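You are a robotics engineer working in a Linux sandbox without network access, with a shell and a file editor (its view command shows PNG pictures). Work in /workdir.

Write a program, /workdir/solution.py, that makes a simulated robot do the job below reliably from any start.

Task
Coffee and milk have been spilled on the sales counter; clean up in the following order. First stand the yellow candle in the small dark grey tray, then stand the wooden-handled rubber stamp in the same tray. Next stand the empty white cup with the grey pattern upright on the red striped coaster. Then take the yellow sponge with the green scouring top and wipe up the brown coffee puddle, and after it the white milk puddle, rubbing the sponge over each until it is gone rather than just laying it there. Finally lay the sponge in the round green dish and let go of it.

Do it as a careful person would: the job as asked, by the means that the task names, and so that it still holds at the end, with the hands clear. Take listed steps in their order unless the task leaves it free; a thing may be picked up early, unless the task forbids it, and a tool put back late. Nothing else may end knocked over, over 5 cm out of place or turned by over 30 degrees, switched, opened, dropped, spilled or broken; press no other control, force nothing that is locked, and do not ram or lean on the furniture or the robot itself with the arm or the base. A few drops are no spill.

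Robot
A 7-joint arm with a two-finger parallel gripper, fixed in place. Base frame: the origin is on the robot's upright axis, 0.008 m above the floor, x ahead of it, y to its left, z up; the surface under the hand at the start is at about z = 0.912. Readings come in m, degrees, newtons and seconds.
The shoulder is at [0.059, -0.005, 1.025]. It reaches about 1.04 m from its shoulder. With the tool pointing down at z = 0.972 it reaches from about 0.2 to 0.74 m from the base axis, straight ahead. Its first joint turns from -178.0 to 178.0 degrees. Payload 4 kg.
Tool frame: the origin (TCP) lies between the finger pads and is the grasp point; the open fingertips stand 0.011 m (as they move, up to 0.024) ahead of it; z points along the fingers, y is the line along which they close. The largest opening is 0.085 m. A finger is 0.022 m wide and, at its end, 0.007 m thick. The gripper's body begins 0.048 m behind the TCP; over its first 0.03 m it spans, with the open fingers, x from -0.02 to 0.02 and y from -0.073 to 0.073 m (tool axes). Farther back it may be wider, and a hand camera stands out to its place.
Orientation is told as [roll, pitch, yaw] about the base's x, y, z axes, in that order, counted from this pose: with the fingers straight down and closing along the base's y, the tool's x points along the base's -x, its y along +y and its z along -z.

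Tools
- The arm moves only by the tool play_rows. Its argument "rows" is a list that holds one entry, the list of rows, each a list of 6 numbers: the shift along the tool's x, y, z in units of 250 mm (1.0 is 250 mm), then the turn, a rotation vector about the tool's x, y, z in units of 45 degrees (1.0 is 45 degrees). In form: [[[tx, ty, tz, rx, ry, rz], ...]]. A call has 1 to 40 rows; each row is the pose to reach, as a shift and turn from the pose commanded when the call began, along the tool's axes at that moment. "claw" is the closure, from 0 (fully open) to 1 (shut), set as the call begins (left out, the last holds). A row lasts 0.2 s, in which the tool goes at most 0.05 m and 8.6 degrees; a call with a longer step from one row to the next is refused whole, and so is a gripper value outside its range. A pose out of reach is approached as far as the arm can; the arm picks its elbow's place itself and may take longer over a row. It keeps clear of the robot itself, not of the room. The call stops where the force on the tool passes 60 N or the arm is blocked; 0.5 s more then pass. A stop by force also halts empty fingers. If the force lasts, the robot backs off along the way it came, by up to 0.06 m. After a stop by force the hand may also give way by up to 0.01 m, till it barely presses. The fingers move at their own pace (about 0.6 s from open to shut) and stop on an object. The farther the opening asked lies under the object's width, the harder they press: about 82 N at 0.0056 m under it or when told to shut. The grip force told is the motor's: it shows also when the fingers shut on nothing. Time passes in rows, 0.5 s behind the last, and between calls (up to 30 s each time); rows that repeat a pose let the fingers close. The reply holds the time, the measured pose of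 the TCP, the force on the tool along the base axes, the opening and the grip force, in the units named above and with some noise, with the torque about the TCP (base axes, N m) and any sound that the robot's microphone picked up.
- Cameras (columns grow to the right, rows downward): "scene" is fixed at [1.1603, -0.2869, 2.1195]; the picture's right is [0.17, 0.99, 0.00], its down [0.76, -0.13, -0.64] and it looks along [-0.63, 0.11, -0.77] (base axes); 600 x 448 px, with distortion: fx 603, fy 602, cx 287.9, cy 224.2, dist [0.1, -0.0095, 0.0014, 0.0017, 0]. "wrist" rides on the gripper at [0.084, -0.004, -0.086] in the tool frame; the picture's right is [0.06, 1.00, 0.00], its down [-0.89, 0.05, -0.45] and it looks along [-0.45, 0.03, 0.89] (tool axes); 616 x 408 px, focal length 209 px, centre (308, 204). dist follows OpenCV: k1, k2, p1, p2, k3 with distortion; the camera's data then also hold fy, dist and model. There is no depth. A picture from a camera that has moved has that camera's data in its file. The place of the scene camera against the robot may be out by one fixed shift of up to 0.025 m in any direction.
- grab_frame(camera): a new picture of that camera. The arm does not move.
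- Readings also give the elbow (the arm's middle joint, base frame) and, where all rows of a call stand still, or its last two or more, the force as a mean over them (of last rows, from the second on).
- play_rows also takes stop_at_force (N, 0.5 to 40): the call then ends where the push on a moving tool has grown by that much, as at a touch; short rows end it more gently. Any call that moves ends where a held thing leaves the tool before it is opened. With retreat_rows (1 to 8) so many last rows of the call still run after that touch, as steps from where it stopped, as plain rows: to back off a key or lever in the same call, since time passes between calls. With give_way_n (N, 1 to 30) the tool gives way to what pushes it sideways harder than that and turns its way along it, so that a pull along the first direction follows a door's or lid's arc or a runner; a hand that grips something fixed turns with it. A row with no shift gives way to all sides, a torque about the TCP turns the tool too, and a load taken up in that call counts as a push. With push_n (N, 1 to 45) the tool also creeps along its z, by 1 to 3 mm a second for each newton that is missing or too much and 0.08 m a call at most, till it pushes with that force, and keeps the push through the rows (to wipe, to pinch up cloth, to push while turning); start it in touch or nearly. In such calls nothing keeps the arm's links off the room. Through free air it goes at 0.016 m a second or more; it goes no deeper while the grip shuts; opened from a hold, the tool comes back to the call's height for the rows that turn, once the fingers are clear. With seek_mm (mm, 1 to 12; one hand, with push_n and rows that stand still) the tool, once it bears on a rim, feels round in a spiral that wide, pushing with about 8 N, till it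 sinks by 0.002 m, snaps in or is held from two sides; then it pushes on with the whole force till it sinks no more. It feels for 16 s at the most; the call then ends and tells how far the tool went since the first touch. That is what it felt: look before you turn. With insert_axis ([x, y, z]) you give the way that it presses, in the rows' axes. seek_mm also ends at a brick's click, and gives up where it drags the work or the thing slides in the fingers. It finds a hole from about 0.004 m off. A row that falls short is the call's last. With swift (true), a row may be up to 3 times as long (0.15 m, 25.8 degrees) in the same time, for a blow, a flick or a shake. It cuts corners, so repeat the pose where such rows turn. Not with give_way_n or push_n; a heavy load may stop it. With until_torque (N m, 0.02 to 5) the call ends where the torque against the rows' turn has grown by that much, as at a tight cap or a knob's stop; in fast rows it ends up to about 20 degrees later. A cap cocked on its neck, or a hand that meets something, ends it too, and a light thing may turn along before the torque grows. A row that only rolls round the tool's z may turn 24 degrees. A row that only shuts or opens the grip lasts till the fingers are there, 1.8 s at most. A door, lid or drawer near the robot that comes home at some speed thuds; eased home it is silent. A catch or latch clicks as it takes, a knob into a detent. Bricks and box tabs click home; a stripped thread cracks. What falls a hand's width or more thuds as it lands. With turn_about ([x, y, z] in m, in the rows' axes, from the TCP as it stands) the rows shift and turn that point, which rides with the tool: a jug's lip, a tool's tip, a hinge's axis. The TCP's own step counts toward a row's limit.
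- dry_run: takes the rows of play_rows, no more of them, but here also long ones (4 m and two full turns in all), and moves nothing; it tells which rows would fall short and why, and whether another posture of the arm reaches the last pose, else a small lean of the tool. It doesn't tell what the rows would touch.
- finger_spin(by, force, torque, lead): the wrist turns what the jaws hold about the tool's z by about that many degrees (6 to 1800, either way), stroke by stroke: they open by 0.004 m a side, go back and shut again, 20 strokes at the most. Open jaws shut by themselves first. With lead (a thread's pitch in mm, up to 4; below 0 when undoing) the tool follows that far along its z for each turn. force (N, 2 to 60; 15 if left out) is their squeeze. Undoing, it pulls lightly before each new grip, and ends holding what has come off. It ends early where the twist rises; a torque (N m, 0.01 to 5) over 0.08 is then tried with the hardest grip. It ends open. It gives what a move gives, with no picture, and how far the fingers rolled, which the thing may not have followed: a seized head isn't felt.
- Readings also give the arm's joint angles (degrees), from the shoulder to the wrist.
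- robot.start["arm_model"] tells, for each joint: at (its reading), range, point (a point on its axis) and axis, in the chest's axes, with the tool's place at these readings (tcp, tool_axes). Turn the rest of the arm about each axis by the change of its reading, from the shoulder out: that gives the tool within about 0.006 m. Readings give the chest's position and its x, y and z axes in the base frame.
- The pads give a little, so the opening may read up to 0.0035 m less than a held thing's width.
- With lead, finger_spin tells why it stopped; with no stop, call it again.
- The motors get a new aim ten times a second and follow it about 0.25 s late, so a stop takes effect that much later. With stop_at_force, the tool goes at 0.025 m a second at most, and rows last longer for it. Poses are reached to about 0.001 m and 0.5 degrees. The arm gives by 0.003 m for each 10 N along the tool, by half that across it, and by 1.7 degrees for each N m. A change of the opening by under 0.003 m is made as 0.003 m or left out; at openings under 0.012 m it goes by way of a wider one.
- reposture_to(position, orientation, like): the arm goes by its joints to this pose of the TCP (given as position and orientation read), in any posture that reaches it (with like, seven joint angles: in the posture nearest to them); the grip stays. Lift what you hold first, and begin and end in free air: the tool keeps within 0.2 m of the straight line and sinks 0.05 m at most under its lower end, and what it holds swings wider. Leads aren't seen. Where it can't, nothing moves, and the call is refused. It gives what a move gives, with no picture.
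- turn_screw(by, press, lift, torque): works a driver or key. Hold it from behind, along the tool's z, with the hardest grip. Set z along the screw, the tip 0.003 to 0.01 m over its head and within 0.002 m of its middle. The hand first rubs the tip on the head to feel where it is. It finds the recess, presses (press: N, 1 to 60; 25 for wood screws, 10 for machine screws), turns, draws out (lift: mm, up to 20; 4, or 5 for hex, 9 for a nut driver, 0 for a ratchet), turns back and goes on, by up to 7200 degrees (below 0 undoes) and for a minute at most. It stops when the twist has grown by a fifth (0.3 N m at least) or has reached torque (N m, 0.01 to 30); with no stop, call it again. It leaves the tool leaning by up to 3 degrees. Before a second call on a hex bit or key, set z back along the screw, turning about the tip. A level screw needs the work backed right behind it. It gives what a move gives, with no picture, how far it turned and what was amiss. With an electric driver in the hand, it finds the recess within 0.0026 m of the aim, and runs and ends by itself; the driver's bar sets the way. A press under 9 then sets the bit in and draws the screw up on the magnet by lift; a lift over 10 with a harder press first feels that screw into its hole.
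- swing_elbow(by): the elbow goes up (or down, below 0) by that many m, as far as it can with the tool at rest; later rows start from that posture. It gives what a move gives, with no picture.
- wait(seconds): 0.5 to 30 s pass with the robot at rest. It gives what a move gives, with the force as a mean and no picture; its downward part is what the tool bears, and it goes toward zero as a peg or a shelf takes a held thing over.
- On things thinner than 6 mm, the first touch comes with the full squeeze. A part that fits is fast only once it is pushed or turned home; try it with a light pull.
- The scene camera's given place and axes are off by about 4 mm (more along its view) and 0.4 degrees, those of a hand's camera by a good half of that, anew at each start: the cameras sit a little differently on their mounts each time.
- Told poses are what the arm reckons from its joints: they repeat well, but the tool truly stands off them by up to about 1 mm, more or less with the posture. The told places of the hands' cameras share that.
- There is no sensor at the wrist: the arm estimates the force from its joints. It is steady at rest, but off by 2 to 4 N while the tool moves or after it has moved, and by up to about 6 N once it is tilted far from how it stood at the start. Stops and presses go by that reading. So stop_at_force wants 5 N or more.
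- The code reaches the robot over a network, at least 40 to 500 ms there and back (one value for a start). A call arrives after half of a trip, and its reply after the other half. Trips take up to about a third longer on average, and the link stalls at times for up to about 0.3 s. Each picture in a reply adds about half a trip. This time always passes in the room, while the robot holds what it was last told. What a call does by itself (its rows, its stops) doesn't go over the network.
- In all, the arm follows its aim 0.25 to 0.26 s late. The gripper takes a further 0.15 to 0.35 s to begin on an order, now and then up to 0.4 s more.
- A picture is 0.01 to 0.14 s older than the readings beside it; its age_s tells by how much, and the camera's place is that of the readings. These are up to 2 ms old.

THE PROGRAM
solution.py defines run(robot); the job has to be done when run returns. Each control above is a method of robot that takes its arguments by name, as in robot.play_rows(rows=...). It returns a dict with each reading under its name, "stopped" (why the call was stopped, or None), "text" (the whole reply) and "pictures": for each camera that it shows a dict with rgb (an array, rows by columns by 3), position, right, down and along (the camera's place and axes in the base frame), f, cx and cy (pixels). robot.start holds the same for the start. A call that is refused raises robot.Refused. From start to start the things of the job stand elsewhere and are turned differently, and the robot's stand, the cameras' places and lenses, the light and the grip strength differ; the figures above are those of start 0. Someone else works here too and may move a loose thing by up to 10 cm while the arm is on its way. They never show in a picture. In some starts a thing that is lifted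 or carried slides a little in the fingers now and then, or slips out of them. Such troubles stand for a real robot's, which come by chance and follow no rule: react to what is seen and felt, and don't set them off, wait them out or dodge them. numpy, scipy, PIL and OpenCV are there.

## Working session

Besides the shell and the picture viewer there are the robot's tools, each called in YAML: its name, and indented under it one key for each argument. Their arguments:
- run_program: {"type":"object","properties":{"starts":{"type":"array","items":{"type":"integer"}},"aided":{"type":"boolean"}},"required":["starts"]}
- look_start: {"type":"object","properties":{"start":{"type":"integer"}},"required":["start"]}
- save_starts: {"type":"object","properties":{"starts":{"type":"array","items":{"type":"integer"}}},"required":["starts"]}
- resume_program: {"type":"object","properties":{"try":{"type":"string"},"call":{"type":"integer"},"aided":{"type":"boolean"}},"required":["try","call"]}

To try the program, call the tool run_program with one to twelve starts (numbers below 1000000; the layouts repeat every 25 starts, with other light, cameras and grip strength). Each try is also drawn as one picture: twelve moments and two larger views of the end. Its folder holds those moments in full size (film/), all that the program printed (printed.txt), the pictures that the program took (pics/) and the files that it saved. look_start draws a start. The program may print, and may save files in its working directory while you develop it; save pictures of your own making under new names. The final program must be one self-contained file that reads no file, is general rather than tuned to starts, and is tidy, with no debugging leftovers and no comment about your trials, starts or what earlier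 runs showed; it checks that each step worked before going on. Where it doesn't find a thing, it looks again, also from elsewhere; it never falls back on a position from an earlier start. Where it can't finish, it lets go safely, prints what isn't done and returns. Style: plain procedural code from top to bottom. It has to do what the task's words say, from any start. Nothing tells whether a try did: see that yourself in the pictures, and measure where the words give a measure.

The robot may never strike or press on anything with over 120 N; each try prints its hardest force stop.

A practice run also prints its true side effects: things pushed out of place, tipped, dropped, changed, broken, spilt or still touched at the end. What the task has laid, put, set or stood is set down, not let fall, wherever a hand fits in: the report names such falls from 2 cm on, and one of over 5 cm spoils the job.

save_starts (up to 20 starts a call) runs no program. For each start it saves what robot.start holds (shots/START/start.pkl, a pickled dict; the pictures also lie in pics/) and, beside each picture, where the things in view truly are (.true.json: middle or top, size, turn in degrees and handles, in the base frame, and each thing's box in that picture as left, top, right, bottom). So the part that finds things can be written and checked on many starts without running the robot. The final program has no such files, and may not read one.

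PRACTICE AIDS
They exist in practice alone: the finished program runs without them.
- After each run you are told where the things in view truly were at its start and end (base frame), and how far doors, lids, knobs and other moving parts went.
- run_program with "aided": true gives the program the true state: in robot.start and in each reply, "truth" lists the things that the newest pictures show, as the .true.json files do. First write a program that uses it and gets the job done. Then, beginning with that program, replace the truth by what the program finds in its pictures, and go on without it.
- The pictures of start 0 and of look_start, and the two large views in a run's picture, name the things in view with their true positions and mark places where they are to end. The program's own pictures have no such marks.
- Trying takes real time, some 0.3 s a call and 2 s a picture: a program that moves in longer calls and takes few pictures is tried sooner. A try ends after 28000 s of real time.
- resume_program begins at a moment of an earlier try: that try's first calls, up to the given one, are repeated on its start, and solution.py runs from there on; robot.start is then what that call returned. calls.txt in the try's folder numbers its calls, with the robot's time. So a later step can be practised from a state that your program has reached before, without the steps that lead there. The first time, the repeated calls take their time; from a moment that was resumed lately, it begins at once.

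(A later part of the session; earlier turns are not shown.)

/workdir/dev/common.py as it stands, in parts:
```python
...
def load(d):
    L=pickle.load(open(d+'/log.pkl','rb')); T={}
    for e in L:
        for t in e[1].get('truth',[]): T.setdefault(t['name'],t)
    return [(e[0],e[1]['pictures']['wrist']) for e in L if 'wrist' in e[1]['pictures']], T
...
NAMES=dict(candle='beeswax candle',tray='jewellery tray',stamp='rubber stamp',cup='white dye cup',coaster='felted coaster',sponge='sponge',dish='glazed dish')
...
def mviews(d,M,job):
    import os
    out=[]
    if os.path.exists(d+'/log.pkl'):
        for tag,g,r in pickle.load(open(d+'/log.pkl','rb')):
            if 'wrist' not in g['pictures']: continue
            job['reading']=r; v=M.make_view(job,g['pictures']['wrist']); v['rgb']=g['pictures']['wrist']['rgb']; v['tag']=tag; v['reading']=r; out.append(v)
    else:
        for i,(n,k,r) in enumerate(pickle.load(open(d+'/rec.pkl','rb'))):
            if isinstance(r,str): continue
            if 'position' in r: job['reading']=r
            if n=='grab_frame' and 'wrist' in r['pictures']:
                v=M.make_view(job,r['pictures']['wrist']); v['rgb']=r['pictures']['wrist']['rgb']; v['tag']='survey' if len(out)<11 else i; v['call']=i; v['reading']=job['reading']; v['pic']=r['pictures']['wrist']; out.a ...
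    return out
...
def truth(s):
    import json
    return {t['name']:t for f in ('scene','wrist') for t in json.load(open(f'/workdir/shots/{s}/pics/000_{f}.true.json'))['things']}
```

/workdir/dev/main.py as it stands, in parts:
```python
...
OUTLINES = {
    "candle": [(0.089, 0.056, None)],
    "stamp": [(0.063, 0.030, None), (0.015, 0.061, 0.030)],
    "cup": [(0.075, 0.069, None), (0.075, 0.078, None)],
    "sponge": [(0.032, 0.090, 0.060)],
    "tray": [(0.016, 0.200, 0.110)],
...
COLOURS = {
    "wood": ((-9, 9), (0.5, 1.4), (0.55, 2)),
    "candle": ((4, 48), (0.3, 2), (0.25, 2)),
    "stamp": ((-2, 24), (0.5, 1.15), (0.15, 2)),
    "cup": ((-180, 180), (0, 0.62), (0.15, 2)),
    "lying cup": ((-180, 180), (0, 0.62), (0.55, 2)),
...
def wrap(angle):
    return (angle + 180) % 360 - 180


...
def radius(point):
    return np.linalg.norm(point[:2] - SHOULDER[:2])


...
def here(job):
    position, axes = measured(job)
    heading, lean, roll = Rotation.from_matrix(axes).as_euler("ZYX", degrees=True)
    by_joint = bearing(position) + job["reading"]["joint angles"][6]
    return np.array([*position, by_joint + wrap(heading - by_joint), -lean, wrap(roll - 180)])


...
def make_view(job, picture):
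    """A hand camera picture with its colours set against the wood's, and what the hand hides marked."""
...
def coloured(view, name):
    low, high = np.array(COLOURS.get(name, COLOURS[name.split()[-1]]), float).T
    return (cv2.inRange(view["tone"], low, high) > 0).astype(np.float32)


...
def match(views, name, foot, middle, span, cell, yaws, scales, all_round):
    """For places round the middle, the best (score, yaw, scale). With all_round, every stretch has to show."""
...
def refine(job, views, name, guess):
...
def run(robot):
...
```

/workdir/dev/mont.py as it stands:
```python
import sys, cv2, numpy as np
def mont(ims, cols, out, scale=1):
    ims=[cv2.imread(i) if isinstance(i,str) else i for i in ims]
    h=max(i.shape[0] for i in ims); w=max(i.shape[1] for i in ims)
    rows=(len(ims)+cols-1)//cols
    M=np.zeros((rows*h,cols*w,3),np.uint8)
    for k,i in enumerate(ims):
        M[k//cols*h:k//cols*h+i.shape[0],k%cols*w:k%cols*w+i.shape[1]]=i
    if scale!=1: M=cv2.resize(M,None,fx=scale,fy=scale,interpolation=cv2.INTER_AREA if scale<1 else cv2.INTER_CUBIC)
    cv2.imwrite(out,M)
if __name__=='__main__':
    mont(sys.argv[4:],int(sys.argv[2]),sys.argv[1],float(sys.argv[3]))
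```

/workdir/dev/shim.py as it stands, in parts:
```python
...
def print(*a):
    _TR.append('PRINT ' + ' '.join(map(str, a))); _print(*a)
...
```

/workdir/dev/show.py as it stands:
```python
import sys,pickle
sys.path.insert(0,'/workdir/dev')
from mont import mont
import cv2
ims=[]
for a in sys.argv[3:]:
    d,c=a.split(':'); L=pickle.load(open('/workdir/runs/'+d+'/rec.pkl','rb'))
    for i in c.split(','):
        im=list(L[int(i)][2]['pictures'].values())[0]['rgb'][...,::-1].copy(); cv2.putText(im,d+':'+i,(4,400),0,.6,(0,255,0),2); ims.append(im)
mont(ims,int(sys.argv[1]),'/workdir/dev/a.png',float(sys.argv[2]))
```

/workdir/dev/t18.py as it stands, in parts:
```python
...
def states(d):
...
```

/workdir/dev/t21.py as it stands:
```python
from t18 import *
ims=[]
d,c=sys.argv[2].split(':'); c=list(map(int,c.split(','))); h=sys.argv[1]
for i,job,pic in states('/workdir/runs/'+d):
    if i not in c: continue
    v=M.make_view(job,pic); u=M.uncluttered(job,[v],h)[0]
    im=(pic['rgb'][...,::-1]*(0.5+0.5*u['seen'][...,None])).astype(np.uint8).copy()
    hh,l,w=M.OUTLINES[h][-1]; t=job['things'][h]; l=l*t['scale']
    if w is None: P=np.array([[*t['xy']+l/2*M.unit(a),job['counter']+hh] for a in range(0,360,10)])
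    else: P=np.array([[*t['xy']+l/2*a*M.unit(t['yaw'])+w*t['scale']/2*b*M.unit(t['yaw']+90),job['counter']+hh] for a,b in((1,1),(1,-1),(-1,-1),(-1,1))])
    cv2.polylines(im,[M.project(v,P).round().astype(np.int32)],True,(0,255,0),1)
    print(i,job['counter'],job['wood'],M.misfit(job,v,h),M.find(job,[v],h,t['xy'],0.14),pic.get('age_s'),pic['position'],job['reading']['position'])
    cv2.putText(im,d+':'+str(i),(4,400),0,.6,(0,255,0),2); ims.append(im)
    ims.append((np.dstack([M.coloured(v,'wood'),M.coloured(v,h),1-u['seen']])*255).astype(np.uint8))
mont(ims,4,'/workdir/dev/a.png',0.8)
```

```bash
cd /workdir/dev && cat > t26.py <<'EOF'
from common import *
import main as M, os
from collections import defaultdict
print('max radius',{k:round(max(M.radius(np.array(truth(s)[n]['centre'])) for s in os.listdir('/workdir/shots') if n in truth(s)),2) for k,n in NAMES.items()})
DB=pickle.load(open('db.pkl','rb'))
G=defaultdict(lambda:np.zeros(3)); N=defaultdict(list)
for e in DB:
    e['f']=cv2.GaussianBlur(e['rgb'].astype(np.float32)/255,(0,0),.7)
    g=cv2.erode((~e['seen']).astype(np.uint8),np.ones((41,41)))>0
    G[e['s']]+=np.median(e['f'][g],0); e['grey']=G[e['s']].copy()
    for k in('cup','tray'):
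        if k in e['px']: uv=e['px'][k]; c=np.median(e['f'][uv[:,1],uv[:,0]],0); N[e['s']].append(np.log(c/c[1]))
ss=[s for s in G if s<100]; X=np.array([np.log(G[s]/G[s][1]) for s in ss]); Y=np.array([np.median(N[s],0) for s in ss]); ref=np.exp(np.median(X,0)); print('ref',ref)
for c in(0,2): k=np.polyfit(X[:,c],Y[:,c],1); print(k,Y[:,c].std(),(np.polyval(k,X[:,c])-Y[:,c]).std())
for power in (0,0.6):
    T=defaultdict(list); P=defaultdict(list)
    for e in DB:
        if e['s']>=100 and power: continue
        rgb=e['f']*np.float32((ref/e['grey']*e['grey'][1])**power); h,s,v=cv2.split(cv2.cvtColor(rgb,cv2.COLOR_RGB2HSV))
        wood=(h>10)&(h<36)&(s>.45)&e['seen']
        if wood.mean()<.01: continue
        wood&=v>.7*np.percentile(v[wood],97); w=[np.median(c[wood]) for c in(h,s,v)]
        tone=np.dstack([M.wrap(h-w[0]),s/w[1],v/w[2]])
        for k,uv in e['px'].items():
            T[k].append(np.median(tone[uv[:,1],uv[:,0]],0)); P[k].append((M.coloured({'tone':tone},k)[uv[:,1],uv[:,0]].mean().round(2),e['s']))
    print('power',power)
    for k in T:
        q=np.percentile(T[k],[0,3,50,97,100],axis=0)
        print('%-8s'%k,len(T[k]),'h',q[:,0].round().astype(int),'s',(q[:,1]*100).astype(int),'v',(q[:,2]*100).astype(int),M.COLOURS[k],' '.join('%.2f@%d'%p for p in sorted(P[k])[:6]))
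EOF
python3 t26.py
```

```text
max radius {'candle': np.float64(0.61), 'tray': np.float64(0.7), 'stamp': np.float64(0.75), 'cup': np.float64(0.68), 'coaster': np.float64(0.68), 'sponge': np.float64(0.5), 'dish': np.float64(0.56)}
ref [1.24960018 1.         0.87440355]
[ 0.70023459 -0.01717985] 0.07246588 0.02962468945442394
[ 0.72321092 -0.07536781] 0.06940448 0.03318764863393656
power 0
tray     151 h [-12  -8   4  15  16] s [24 28 41 54 76] v [32 39 49 57 61] ((-40, 40), (0, 0.66), (0.1, 0.75)) 0.00@47 0.00@47 0.00@47 0.60@17 0.84@23 0.95@17
candle   150 h [ 8  9 24 37 43] s [ 26  37  81 128 139] v [ 38  60 106 126 131] ((4, 48), (0.3, 2), (0.25, 2)) 0.10@33 0.67@4 0.68@4 0.72@40 0.83@40 0.92@34
stamp    165 h [-2  1  8 19 29] s [49 60 79 94 96] v [ 45  70 108 122 126] ((-2, 24), (0.5, 1.15), (0.15, 2)) 0.22@40 0.25@40 0.38@40 0.51@168 0.62@181 0.63@150
cup      169 h [-13  -5   7  18  40] s [15 23 36 55 74] v [ 51  59  78  95 100] ((-180, 180), (0, 0.62), (0.15, 2)) 0.05@47 0.05@47 0.10@47 0.11@47 0.20@47 0.97@167
coffee   132 h [-66 -15  -7   5 176] s [  0   7 136 160 172] v [ 26  32  56 107 129] ((-24, 8), (1.06, 2), (0.18, 0.84)) 0.00@10 0.00@44 0.01@1 0.01@9 0.03@13 0.03@47
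keypad   72 h [-9  4 29 63 72] s [ 0  0 15 28 45] v [100 102 117 136 138] ((-180, 180), (0, 0.5), (0.8, 3)) 0.68@47 0.72@18 0.72@40 0.72@47 0.73@2 0.77@13
milk     137 h [-74 -18  18 124 170] s [ 0  0 15 45 55] v [ 94  95 105 125 134] ((-180, 180), (0, 0.45), (0.6, 3)) 0.00@47 0.00@47 0.00@47 0.00@47 0.25@47 1.00@0
coaster  114 h [-33 -30 -23 -16 -15] s [103 106 119 131 142] v [35 60 69 80 82] ((-45, -11), (0.85, 2), (0.1, 1.2)) 1.00@0 1.00@0 1.00@0 1.00@0 1.00@0 1.00@1
dish     137 h [ 9 11 21 27 33] s [ 57  64  83  98 101] v [41 62 73 85 89] ((8, 45), (0.5, 1.5), (0.12, 1.05)) 0.75@49 0.83@47 0.87@47 0.91@11 0.91@47 0.95@4
sponge   181 h [ 58  74  90 104 112] s [44 51 63 74 80] v [25 33 61 71 77] ((50, 150), (0.4, 2), (0.05, 1.1)) 0.93@110 1.00@0 1.00@0 1.00@1 1.00@1 1.00@1
power 0.6
tray     118 h [-66  -9   4  14  72] s [ 4 12 35 51 54] v [38 42 50 57 59] ((-40, 40), (0, 0.66), (0.1, 0.75)) 0.00@32 0.03@7 0.60@17 0.93@23 0.95@17 0.96@4
candle   110 h [ 8  9 27 50 61] s [ 20  30  73 123 135] v [ 56  74 108 131 143] ((4, 48), (0.3, 2), (0.25, 2)) 0.00@33 0.00@47 0.02@4 0.25@4 0.30@38 0.49@40
stamp    132 h [ 0  2  8 21 36] s [42 49 75 93 97] v [ 83  99 109 123 126] ((-2, 24), (0.5, 1.15), (0.15, 2)) 0.11@40 0.22@47 0.24@14 0.28@40 0.46@4 0.49@10
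cup      149 h [-23  -4   5  15  22] s [ 9 16 38 55 59] v [ 51  59  80  96 100] ((-180, 180), (0, 0.62), (0.15, 2)) 0.78@35 0.93@35 0.99@35 0.99@38 1.00@0 1.00@0
coffee   132 h [-164  -68   -8    3  174] s [  4  15 137 168 175] v [ 26  32  56 118 138] ((-24, 8), (1.06, 2), (0.18, 0.84)) 0.00@10 0.00@18 0.00@44 0.00@47 0.01@1 0.01@9
keypad   72 h [-164 -148   19  129  151] s [ 6  7 15 29 30] v [103 105 119 141 149] ((-180, 180), (0, 0.5), (0.8, 3)) 0.71@2 0.71@40 0.77@32 0.77@36 0.78@8 0.78@13
milk     137 h [-176 -175   11  153  175] s [ 1  2 12 32 37] v [ 94  96 109 131 138] ((-180, 180), (0, 0.45), (0.6, 3)) 1.00@0 1.00@0 1.00@1 1.00@2 1.00@2 1.00@3
coaster  100 h [-31 -30 -22 -17 -16] s [104 106 118 127 132] v [35 61 69 80 83] ((-45, -11), (0.85, 2), (0.1, 1.2)) 1.00@0 1.00@0 1.00@0 1.00@0 1.00@0 1.00@1
dish     112 h [10 13 20 26 26] s [61 63 81 96 99] v [62 65 75 86 89] ((8, 45), (0.5, 1.5), (0.12, 1.05)) 0.91@49 0.95@7 0.95@7 0.95@7 0.96@4 0.96@5
sponge   124 h [ 70  78  89 111 118] s [53 54 64 73 79] v [25 34 61 73 82] ((50, 150), (0.4, 2), (0.05, 1.1)) 1.00@0 1.00@0 1.00@1 1.00@1 1.00@1 1.00@1
```

```bash
cd /workdir/dev && cat > t27.py <<'EOF'
from t18 import *
for d,c,xy in(('019_start35',(114,165,167,169,175,181),(0.4,0.362)),):
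  for i,job,pic in states('/workdir/runs/'+d):
    if i not in c: continue
    v=M.make_view(job,pic); out=[]
    for h,l in((.03,.182),(.03,.176),(.027,.18),(.027,.177),(.027,.174),(.024,.18),(.024,.177),(.021,.18)):
        M.OUTLINES['dish']=[(h,l,None)]; t=M.refine(job,[v],'dish',dict(xy=np.array(xy),yaw=0,scale=1.0)); 
        xy2,f=M.match([v],'dish',job['counter'],np.array(xy),.012,.002,[0],[1.0],True); at=np.unravel_index(f[...,0].argmax(),xy2.shape[:2])
        out.append('%.2f(%d,%d)'%(f[at][0],*((xy2[at]-xy)*1e3).round()))
    print(i,*out)
EOF
python3 t27.py; grep -n -B6 -A6 -m1 REFUSED ../runs/019_start36/trace.txt | cut -c1-420
```

```text
114 0.37(-2,4) 0.54(0,0) 0.46(2,0) 0.57(0,0) 0.59(2,0) 0.53(2,0) 0.60(2,0) 0.58(2,0)
165 0.26(-2,-6) 0.32(0,-2) 0.33(0,-2) 0.34(0,0) 0.35(2,2) 0.35(-2,-2) 0.36(0,0) 0.36(2,0)
167 0.32(8,-10) 0.36(10,-10) 0.37(10,-10) 0.37(6,-8) 0.39(6,-6) 0.38(4,-6) 0.38(2,-4) 0.39(0,-4)
169 0.24(10,10) 0.28(10,4) 0.32(10,2) 0.33(10,2) 0.35(8,0) 0.36(10,2) 0.36(10,4) 0.37(4,-2)
175 0.25(0,-10) 0.32(2,-10) 0.36(0,-10) 0.37(2,-10) 0.38(4,-10) 0.38(2,-8) 0.38(2,-8) 0.38(0,-2)
181 0.24(8,-10) 0.31(4,-10) 0.31(2,-6) 0.31(2,-6) 0.33(4,-10) 0.34(4,-10) 0.34(2,-6) 0.35(0,-2)
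137-   find cup -> {shape=cup xy=[0.429, 0.479] yaw=0.000 scale=1.000 score=0.531}
138-97 play {} t241.0 [0.357,0.384,1.134] [0,28,-128] F[-0.4,-0.4,-2.6] w0.0851 g0.1  
139-98 grab {camera=wrist}
140-   find coaster -> {shape=coaster xy=[0.434, 0.482] yaw=91.500 scale=1.000 score=0.389}
141-PRINT Done: stand the cup on the coaster.
142-99 play {} t247.0 [0.257,-0.246,1.155] [0,16,151] F[-0.2,0.2,-0.3] w0.0851 g0.1  
143:100 reposture_to REFUSED it found no way there; nothing moved
144-PRINT Trouble: it found no way there; nothing moved.
145-101 play {claw=0.000} t248.4 [0.258,-0.246,1.155] [0,16,151] F[-0.3,0.2,-0.4] w0.0851 g0.0  
146-102 play {} t249.2 [0.258,-0.246,1.155] [0,16,151] F[-0.2,0.3,-0.4] w0.0851 g0.2  
147-103 play {} t250.4 [0.259,-0.247,1.156] [0,16,151] F[-0.6,-0.2,-0.6] w0.0851 g0.1  
148-104 reposture_to REFUSED it found no way there; nothing moved
149-PRINT Trouble: it found no way there; nothing moved.
```

```bash
cd /workdir/dev && python3 - <<'EOF'
from common import *
for d in sorted(glob.glob('/workdir/runs/01[89]_*')):
    L=pickle.load(open(d+'/rec.pkl','rb')); last=None; out=[]; mx=np.zeros(7)
    for i,(n,k,r) in enumerate(L):
        if n=='reposture_to' and i>2 and len(out)<3: out.append(f"{i}:{np.round(last['joint angles']).astype(int).tolist()}->"+('X' if isinstance(r,str) else str(np.round(r['joint angles']).astype(int).tolist())))
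        if isinstance(r,dict) and 'joint angles' in r:
            last=r
            if i>1: mx=np.maximum(mx,np.abs(r['joint angles']))
    print(d[-7:],mx.round().astype(int).tolist(),*[o.replace(' ','') for o in out])
EOF
```

```text
start10 [69, 37, 60, 109, 28, 95, 24] 177:[31,3,-46,73,3,78,-2]->[69,1,-6,74,0,78,0] 180:[-4,10,60,92,-16,54,14]->[-52,8,2,90,0,52,0] 223:[23,4,-56,73,4,78,-2]->[56,1,-19,74,1,78,0]
start11 [139, 56, 76, 132, 148, 95, 162] 20:[-5,4,-53,73,4,78,-2]->[25,2,-20,74,1,78,0] 104:[-139,-26,-48,101,148,-80,-142]->[-70,-12,-11,102,-4,69,5] 124:[38,-33,47,103,39,86,-45]->[-72,-12,-13,101,-4,70,6]
_start7 [95, 46, 73, 115, 39, 96, 135] 24:[27,4,-51,73,4,78,-3]->[58,1,-18,74,1,78,-1] 33:[-38,7,50,92,-10,55,9]->[-78,6,3,90,-1,55,1] 74:[-23,16,-56,86,20,56,-16]->[-6,11,-32,87,10,54,-8]
_start8 [150, 58, 121, 130, 34, 114, 99] 133:[-150,7,-121,98,8,60,-5]->[-35,-4,-2,99,0,61,1]
_start9 [122, 39, 109, 145, 154, 96, 121] 24:[-28,0,48,75,0,78,1]->[-27,-1,48,76,0,78,0] 48:[8,-12,49,100,14,64,-14]->[-66,-6,-12,98,-2,63,2] 74:[-60,10,-46,90,12,55,-10]->[-24,6,-3,91,1,54,0]
start32 [74, 46, 54, 118, 29, 95, 132] 24:[26,3,-52,73,4,78,-2]->[54,2,-21,74,1,78,0]
start33 [51, 49, 66, 114, 34, 100, 132] 75:[9,11,-45,90,13,54,-10]->[44,7,-3,91,1,53,0] 188:[-6,-3,45,98,2,58,-1]->[-32,-2,21,97,1,58,0]
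start34 [62, 44, 61, 121, 36, 95, 150] 22:[4,-5,-48,78,-5,95,7]->[55,-4,-4,79,0,95,1] 52:[16,-10,61,99,15,61,-13]->[-48,-3,7,97,0,60,0] 96:[14,15,-55,87,20,55,-16]->[54,9,-2,89,0,53,0]
start35 [74, 38, 68, 122, 29, 95, 139] 24:[-30,0,46,76,0,78,0]->[-30,0,46,76,0,78,0] 223:[8,5,68,94,-9,56,9]->[-46,4,7,93,-1,55,1]
start36 [76, 41, 65, 108, 32, 95, 77] 24:[32,3,-46,73,3,78,-2]->[56,2,-19,74,0,78,0] 73:[-14,6,46,93,-7,54,7]->[-53,6,3,92,0,55,0] 76:[8,7,-50,92,10,55,-8]->[47,4,-5,92,1,56,0]
start37 [66, 42, 67, 121, 28, 95, 162] 24:[-30,0,45,75,0,78,1]->[-30,-1,45,76,0,78,0]
start38 [68, 57, 67, 134, 71, 96, 130] 65:[2,10,50,92,-13,53,12]->[-37,8,2,91,-1,52,1] 87:[-68,24,-57,84,34,52,-24]->[-5,17,35,85,-17,50,14]
start40 [74, 36, 55, 125, 19, 95, 156] 24:[24,4,-55,73,4,78,-2]->[51,2,-25,73,1,78,0] 90:[17,7,-49,93,8,55,-6]->[54,3,-8,94,1,55,-1] 114:[30,-23,47,99,17,84,1]->[-31,-12,12,98,-3,81,27]
start44 [46, 36, 47, 118, 22, 95, 146]
start45 [70, 39, 55, 123, 28, 95, 152] 22:[5,-5,-48,78,-5,95,6]->[51,-4,-8,79,-1,94,1] 48:[-13,3,46,94,-4,57,4]->[-54,3,3,92,0,57,0] 74:[8,8,-55,91,11,57,-9]->[51,4,-5,92,1,57,0]
start47 [103, 54, 65, 113, 34, 96, 75] 22:[0,-5,-52,78,-5,95,7]->[53,-4,-6,79,0,95,1] 37:[6,-9,65,99,14,59,-12]->[-55,-2,13,98,1,58,-1] 68:[-72,25,49,79,-32,52,23]->[-82,22,33,79,-21,49,15]
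start49 [71, 40, 47, 125, 26, 95, 157] 20:[0,0,46,76,0,78,1]->[1,0,46,76,0,78,1] 23:[-4,-8,46,81,8,95,-8]->[-66,-4,-5,79,0,95,1]
```

```bash
cd /workdir/runs && for s in 34 40 44; do echo == $s; awk '/^[0-9]/{c=$1} /PRINT|misfit|residue|plan_strokes|plan_grasp/{print c, $0} /find (tray|coaster|dish|sponge|stamp|cup|candle)/{if ($0 ~ /score=0\.[012]/ || $0 ~ /tray/) print c,$0}' 019_start$s/trace.txt | sed 's/shape=[a-z]* //; s/   */ /g' | cut -c1-130 | grep -v 'Done: \(check\|find\)'; done
```

```text
== 34
25 find tray -> {xy=[0.372, -0.404] yaw=88.500 scale=0.900 score=0.518}
25 find stamp -> {xy=[0.652, -0.228] yaw=133.000 scale=1.000 score=0.288}
31 PRINT Done: look the counter over.
33 find tray -> {xy=[0.37, -0.404] yaw=87.000 scale=0.900 score=0.600}
35 find stamp -> {xy=[0.651, -0.229] yaw=116.000 scale=1.000 score=0.210}
39 plan_grasp candle tray -> {cost=0.155 pose=[0.459, -0.195, 0.988, 13.94, 10.0, 0.0]}
46 misfit tray -> 0.000
55 find tray -> {xy=[0.37, -0.404] yaw=88.500 scale=0.900 score=0.480}
55 PRINT Done: stand the candle in the tray.
57 find tray -> {xy=[0.37, -0.404] yaw=88.500 scale=0.900 score=0.487}
61 find stamp -> {xy=[0.652, -0.228] yaw=134.000 scale=1.000 score=0.272}
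61 plan_grasp stamp tray -> {cost=1.308 pose=[0.652, -0.228, 0.984, -81.005, 20.0, 0.0]}
68 misfit tray -> 0.000
76 find tray -> {xy=[0.37, -0.404] yaw=88.500 scale=0.900 score=0.426}
76 PRINT Done: stand the stamp in the tray.
82 plan_grasp cup coaster -> {cost=0.876 pose=[0.546, 0.25, 0.982, -62.791, 20.0, 0.0]}
90 misfit coaster -> 0.000
99 PRINT Done: stand the cup on the coaster.
148 plan_grasp sponge dish -> {cost=0.178 pose=[0.35, 0.176, 0.952, 94.5, 0.0, 0.0]}
153 plan_strokes coffee -> list5
172 residue coffee -> []
172 residue coffee -> []
172 PRINT Done: wipe up the coffee.
172 plan_strokes milk -> list5
192 residue milk -> []
192 residue milk -> []
192 PRINT Done: wipe up the milk.
195 misfit dish -> 0.000
205 PRINT Done: lay the sponge in the dish.
213 find tray -> {xy=[0.37, -0.404] yaw=88.500 scale=0.900 score=0.419}
217 find tray -> {xy=[0.37, -0.404] yaw=88.500 scale=0.900 score=0.428}
== 40
25 find tray -> {xy=[0.392, -0.446] yaw=3.000 scale=1.030 score=0.560}
31 PRINT Done: look the counter over.
33 find tray -> {xy=[0.394, -0.448] yaw=3.000 scale=1.000 score=0.591}
37 plan_grasp candle tray -> {cost=0.000 pose=[0.41, -0.29, 0.979, -39.644, 0.0, 0.0]}
44 plan_grasp candle tray -> {cost=0.000 pose=[0.344, -0.339, 0.979, -50.049, 0.0, 0.0]}
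51 misfit tray -> 0.000
59 find tray -> {xy=[0.396, -0.448] yaw=3.000 scale=1.000 score=0.525}
59 PRINT Done: stand the candle in the tray.
61 find tray -> {xy=[0.396, -0.448] yaw=3.000 scale=1.000 score=0.533}
65 plan_grasp stamp tray -> {cost=0.652 pose=[0.586, -0.196, 0.975, -80.452, 10.0, 0.0]}
70 plan_grasp stamp tray -> {cost=0.652 pose=[0.586, -0.196, 0.975, -80.452, 10.0, 0.0]}
77 misfit tray -> 0.002
79 find tray -> {xy=[0.392, -0.446] yaw=3.000 scale=1.030 score=0.441}
88 find tray -> {xy=[0.396, -0.448] yaw=3.000 scale=1.000 score=0.408}
88 PRINT Done: stand the stamp in the tray.
97 plan_grasp cup coaster -> {cost=0.442 pose=[0.481, 0.265, 0.973, 92.173, 10.0, 0.0]}
104 misfit coaster -> 0.000
112 PRINT Done: stand the cup on the coaster.
161 plan_grasp sponge dish -> {cost=0.245 pose=[0.304, 0.186, 0.943, 111.5, 0.0, 0.0]}
166 plan_strokes coffee -> (([0.408, -0.132, 0.937, -166.439, 0.0, 0.0],[0.383, -0.047, 0.937, -166.439, 0.0, 0.0]),([0.393, -0.13
183 residue coffee -> []
183 residue coffee -> []
183 PRINT Done: wipe up the coffee.
183 plan_strokes milk -> list7
206 residue milk -> []
206 residue milk -> []
206 PRINT Done: wipe up the milk.
209 misfit dish -> 0.004
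222 PRINT Done: lay the sponge in the dish.
230 find tray -> {xy=[0.396, -0.448] yaw=3.000 scale=1.000 score=0.421}
234 find tray -> {xy=[0.396, -0.448] yaw=4.500 scale=1.000 score=0.427}
== 44
24 find tray -> {xy=[0.472, -0.428] yaw=154.500 scale=0.930 score=0.514}
30 PRINT Done: look the counter over.
32 find tray -> {xy=[0.46, -0.454] yaw=154.500 scale=0.930 score=0.562}
34 find tray -> {xy=[0.46, -0.454] yaw=154.500 scale=0.930 score=0.551}
36 plan_grasp candle tray -> {cost=0.062 pose=[0.391, -0.256, 0.998, -37.725, 10.0, 0.0]}
43 misfit tray -> 0.000
51 find tray -> {xy=[0.46, -0.456] yaw=154.500 scale=0.930 score=0.567}
51 PRINT Done: stand the candle in the tray.
53 find tray -> {xy=[0.46, -0.456] yaw=154.500 scale=0.930 score=0.578}
57 plan_grasp stamp tray -> {cost=1.493 pose=[0.61, -0.241, 0.994, -63.684, 20.0, 0.0]}
64 misfit tray -> 0.001
66 find tray -> {xy=[0.46, -0.454] yaw=156.000 scale=0.970 score=0.396}
75 find tray -> {xy=[0.46, -0.456] yaw=154.500 scale=0.930 score=0.450}
75 PRINT Done: stand the stamp in the tray.
81 plan_grasp cup coaster -> {cost=0.632 pose=[0.572, 0.256, 0.992, 86.565, 20.0, 0.0]}
88 misfit coaster -> 0.000
96 PRINT Done: stand the cup on the coaster.
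112 plan_grasp sponge dish -> {cost=1.353 pose=[0.402, 0.116, 0.962, 1.5, 0.0, 0.0]}
117 plan_strokes coffee -> (([0.447, -0.169, 0.956, -170.004, 0.0, 0.0],[0.432, -0.089, 0.956, -170.004, 0.0, 0.0]),([0.432, -0.17
134 residue coffee -> []
134 residue coffee -> []
134 PRINT Done: wipe up the coffee.
134 plan_strokes milk -> list6
155 residue milk -> []
155 residue milk -> []
155 PRINT Done: wipe up the milk.
157 misfit dish -> 0.000
166 PRINT Done: lay the sponge in the dish.
174 find tray -> {xy=[0.46, -0.456] yaw=154.500 scale=0.930 score=0.447}
178 find tray -> {xy=[0.46, -0.456] yaw=154.500 scale=0.930 score=0.447}
```

```bash
cd /workdir/runs && for s in 34 40; do echo == $s; awk '/^[0-9]/{c=$1} /PRINT Done: find|find_puddle|find dish/{print c, $0}' 019_start$s/trace.txt | sed 's/shape=[a-z]* //; s/   */ /g' | cut -c1-130; done; cd ../dev; python3 t21.py tray 019_start40:77 >/dev/null; cp a.png b.png; python3 t21.py tray 019_start44:64 > /dev/null; python3 - <<'EOF'
import cv2,numpy as np,subprocess
a=cv2.imread('a.png'); b=cv2.imread('b.png'); w=a.shape[1]//2; top=np.hstack([b[:,:w],a[:,:w]])
subprocess.run('python3 t21.py dish 019_start40:209,211',shell=True); c=cv2.imread('a.png'); cv2.imwrite('a.png',np.vstack([top,c[:,:2*w]]))
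EOF
```

```text
== 34
25 find dish -> {xy=[0.424, 0.374] yaw=0.000 scale=1.000 score=0.542}
25 find_puddle coffee -> arr(361, 361)
25 find_puddle milk -> arr(361, 361)
80 find dish -> {xy=[0.422, 0.376] yaw=0.000 scale=1.000 score=0.579}
105 find_puddle coffee -> arr(361, 361)
105 PRINT Done: find the coffee.
111 find_puddle milk -> arr(361, 361)
134 find_puddle milk -> arr(361, 361)
140 find_puddle milk -> arr(361, 361)
140 PRINT Done: find the milk.
144 find dish -> {xy=[0.422, 0.376] yaw=0.000 scale=1.000 score=0.576}
205 find dish -> {xy=[0.422, 0.376] yaw=0.000 scale=1.000 score=0.566}
== 40
25 find dish -> {xy=[0.378, 0.378] yaw=0.000 scale=1.000 score=0.556}
25 find_puddle coffee -> arr(361, 361)
25 find_puddle milk -> arr(361, 361)
93 find dish -> {xy=[0.378, 0.378] yaw=0.000 scale=1.000 score=0.576}
119 find_puddle coffee -> arr(361, 361)
119 PRINT Done: find the coffee.
125 find_puddle milk -> arr(361, 361)
147 find_puddle milk -> arr(361, 361)
153 find_puddle milk -> arr(361, 361)
153 PRINT Done: find the milk.
157 find dish -> {xy=[0.378, 0.378] yaw=0.000 scale=1.000 score=0.575}
211 find dish -> {xy=[0.384, 0.374] yaw=0.000 scale=1.000 score=0.383}
222 find dish -> {xy=[0.378, 0.378] yaw=0.000 scale=1.000 score=0.577}
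209 0.9105 [np.float32(31.21896), np.float32(0.62995267), np.float32(0.9957185)] 0.0035660707 {'shape': 'dish', 'xy': array([0.38      , 0.37799999]), 'yaw': np.float64(0.0), 'scale': 1.0, 'score': np.float64(0.3674827516078949)} 0.038 [0.4276 0.4449 1.0787] [0.3777, 0.3783, 0.9922]
211 0.9105 [np.float32(30.854574), np.float32(0.61307335), np.float32(0.99670565)] 0.00020761328 {'shape': 'dish', 'xy': array([0.384     , 0.37600002]), 'yaw': np.float64(0.0), 'scale': 1.0, 'score': np.float64(0.38010987639427185)} 0.024 [0.5043 0.3485 1.0768] [0.4545, 0.2818, 0.9907]
```

View /workdir/dev/a.png

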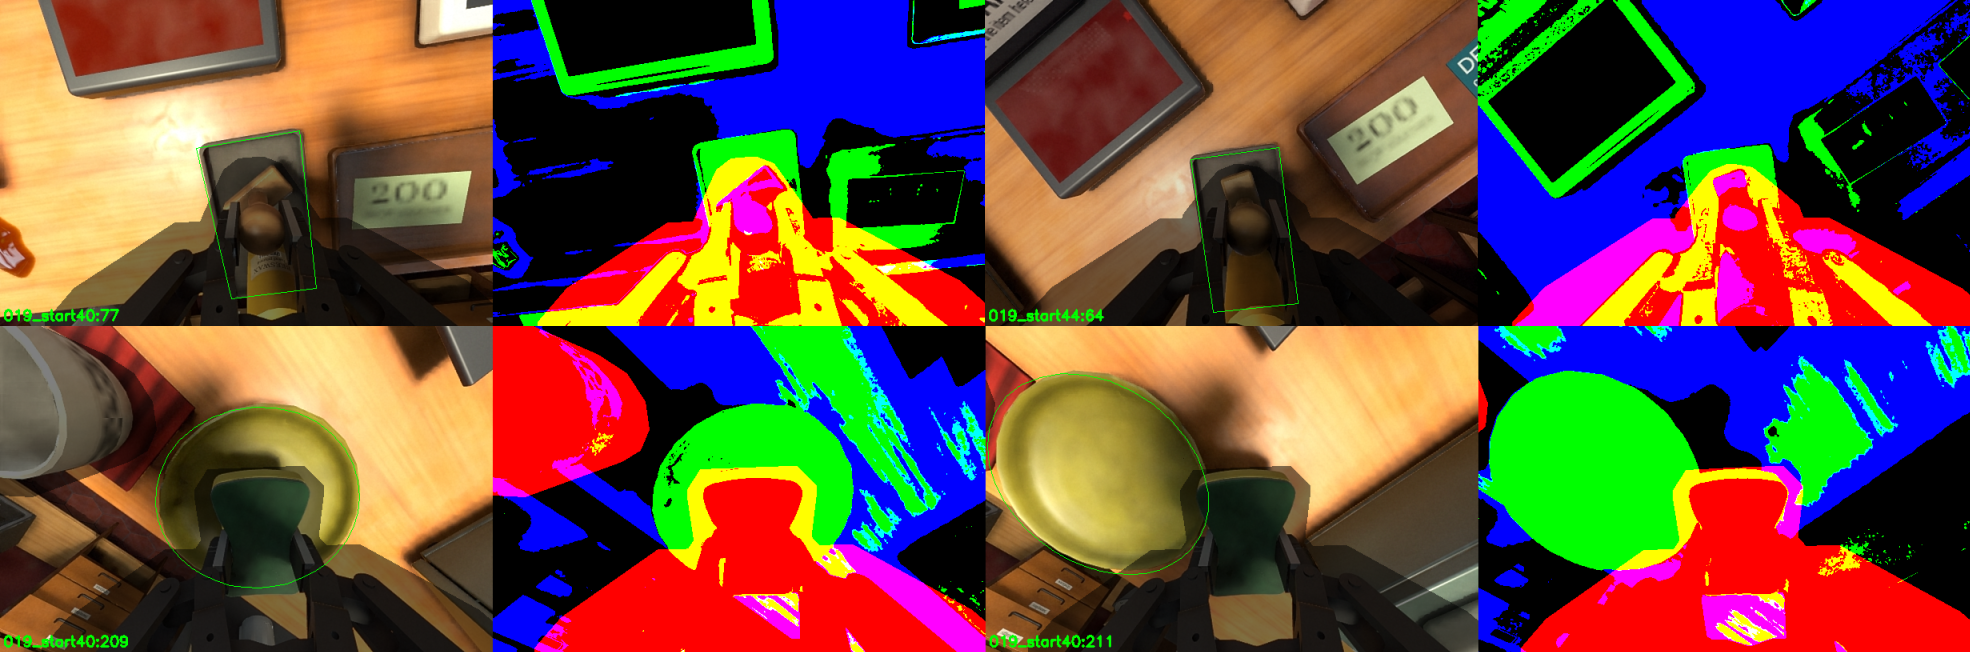

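```bash
cd /workdir && python3 dev/show.py 3 0.8 019_start34:107,109,111 019_start40:121,123,125 && echo ok
```

```text
ok
```

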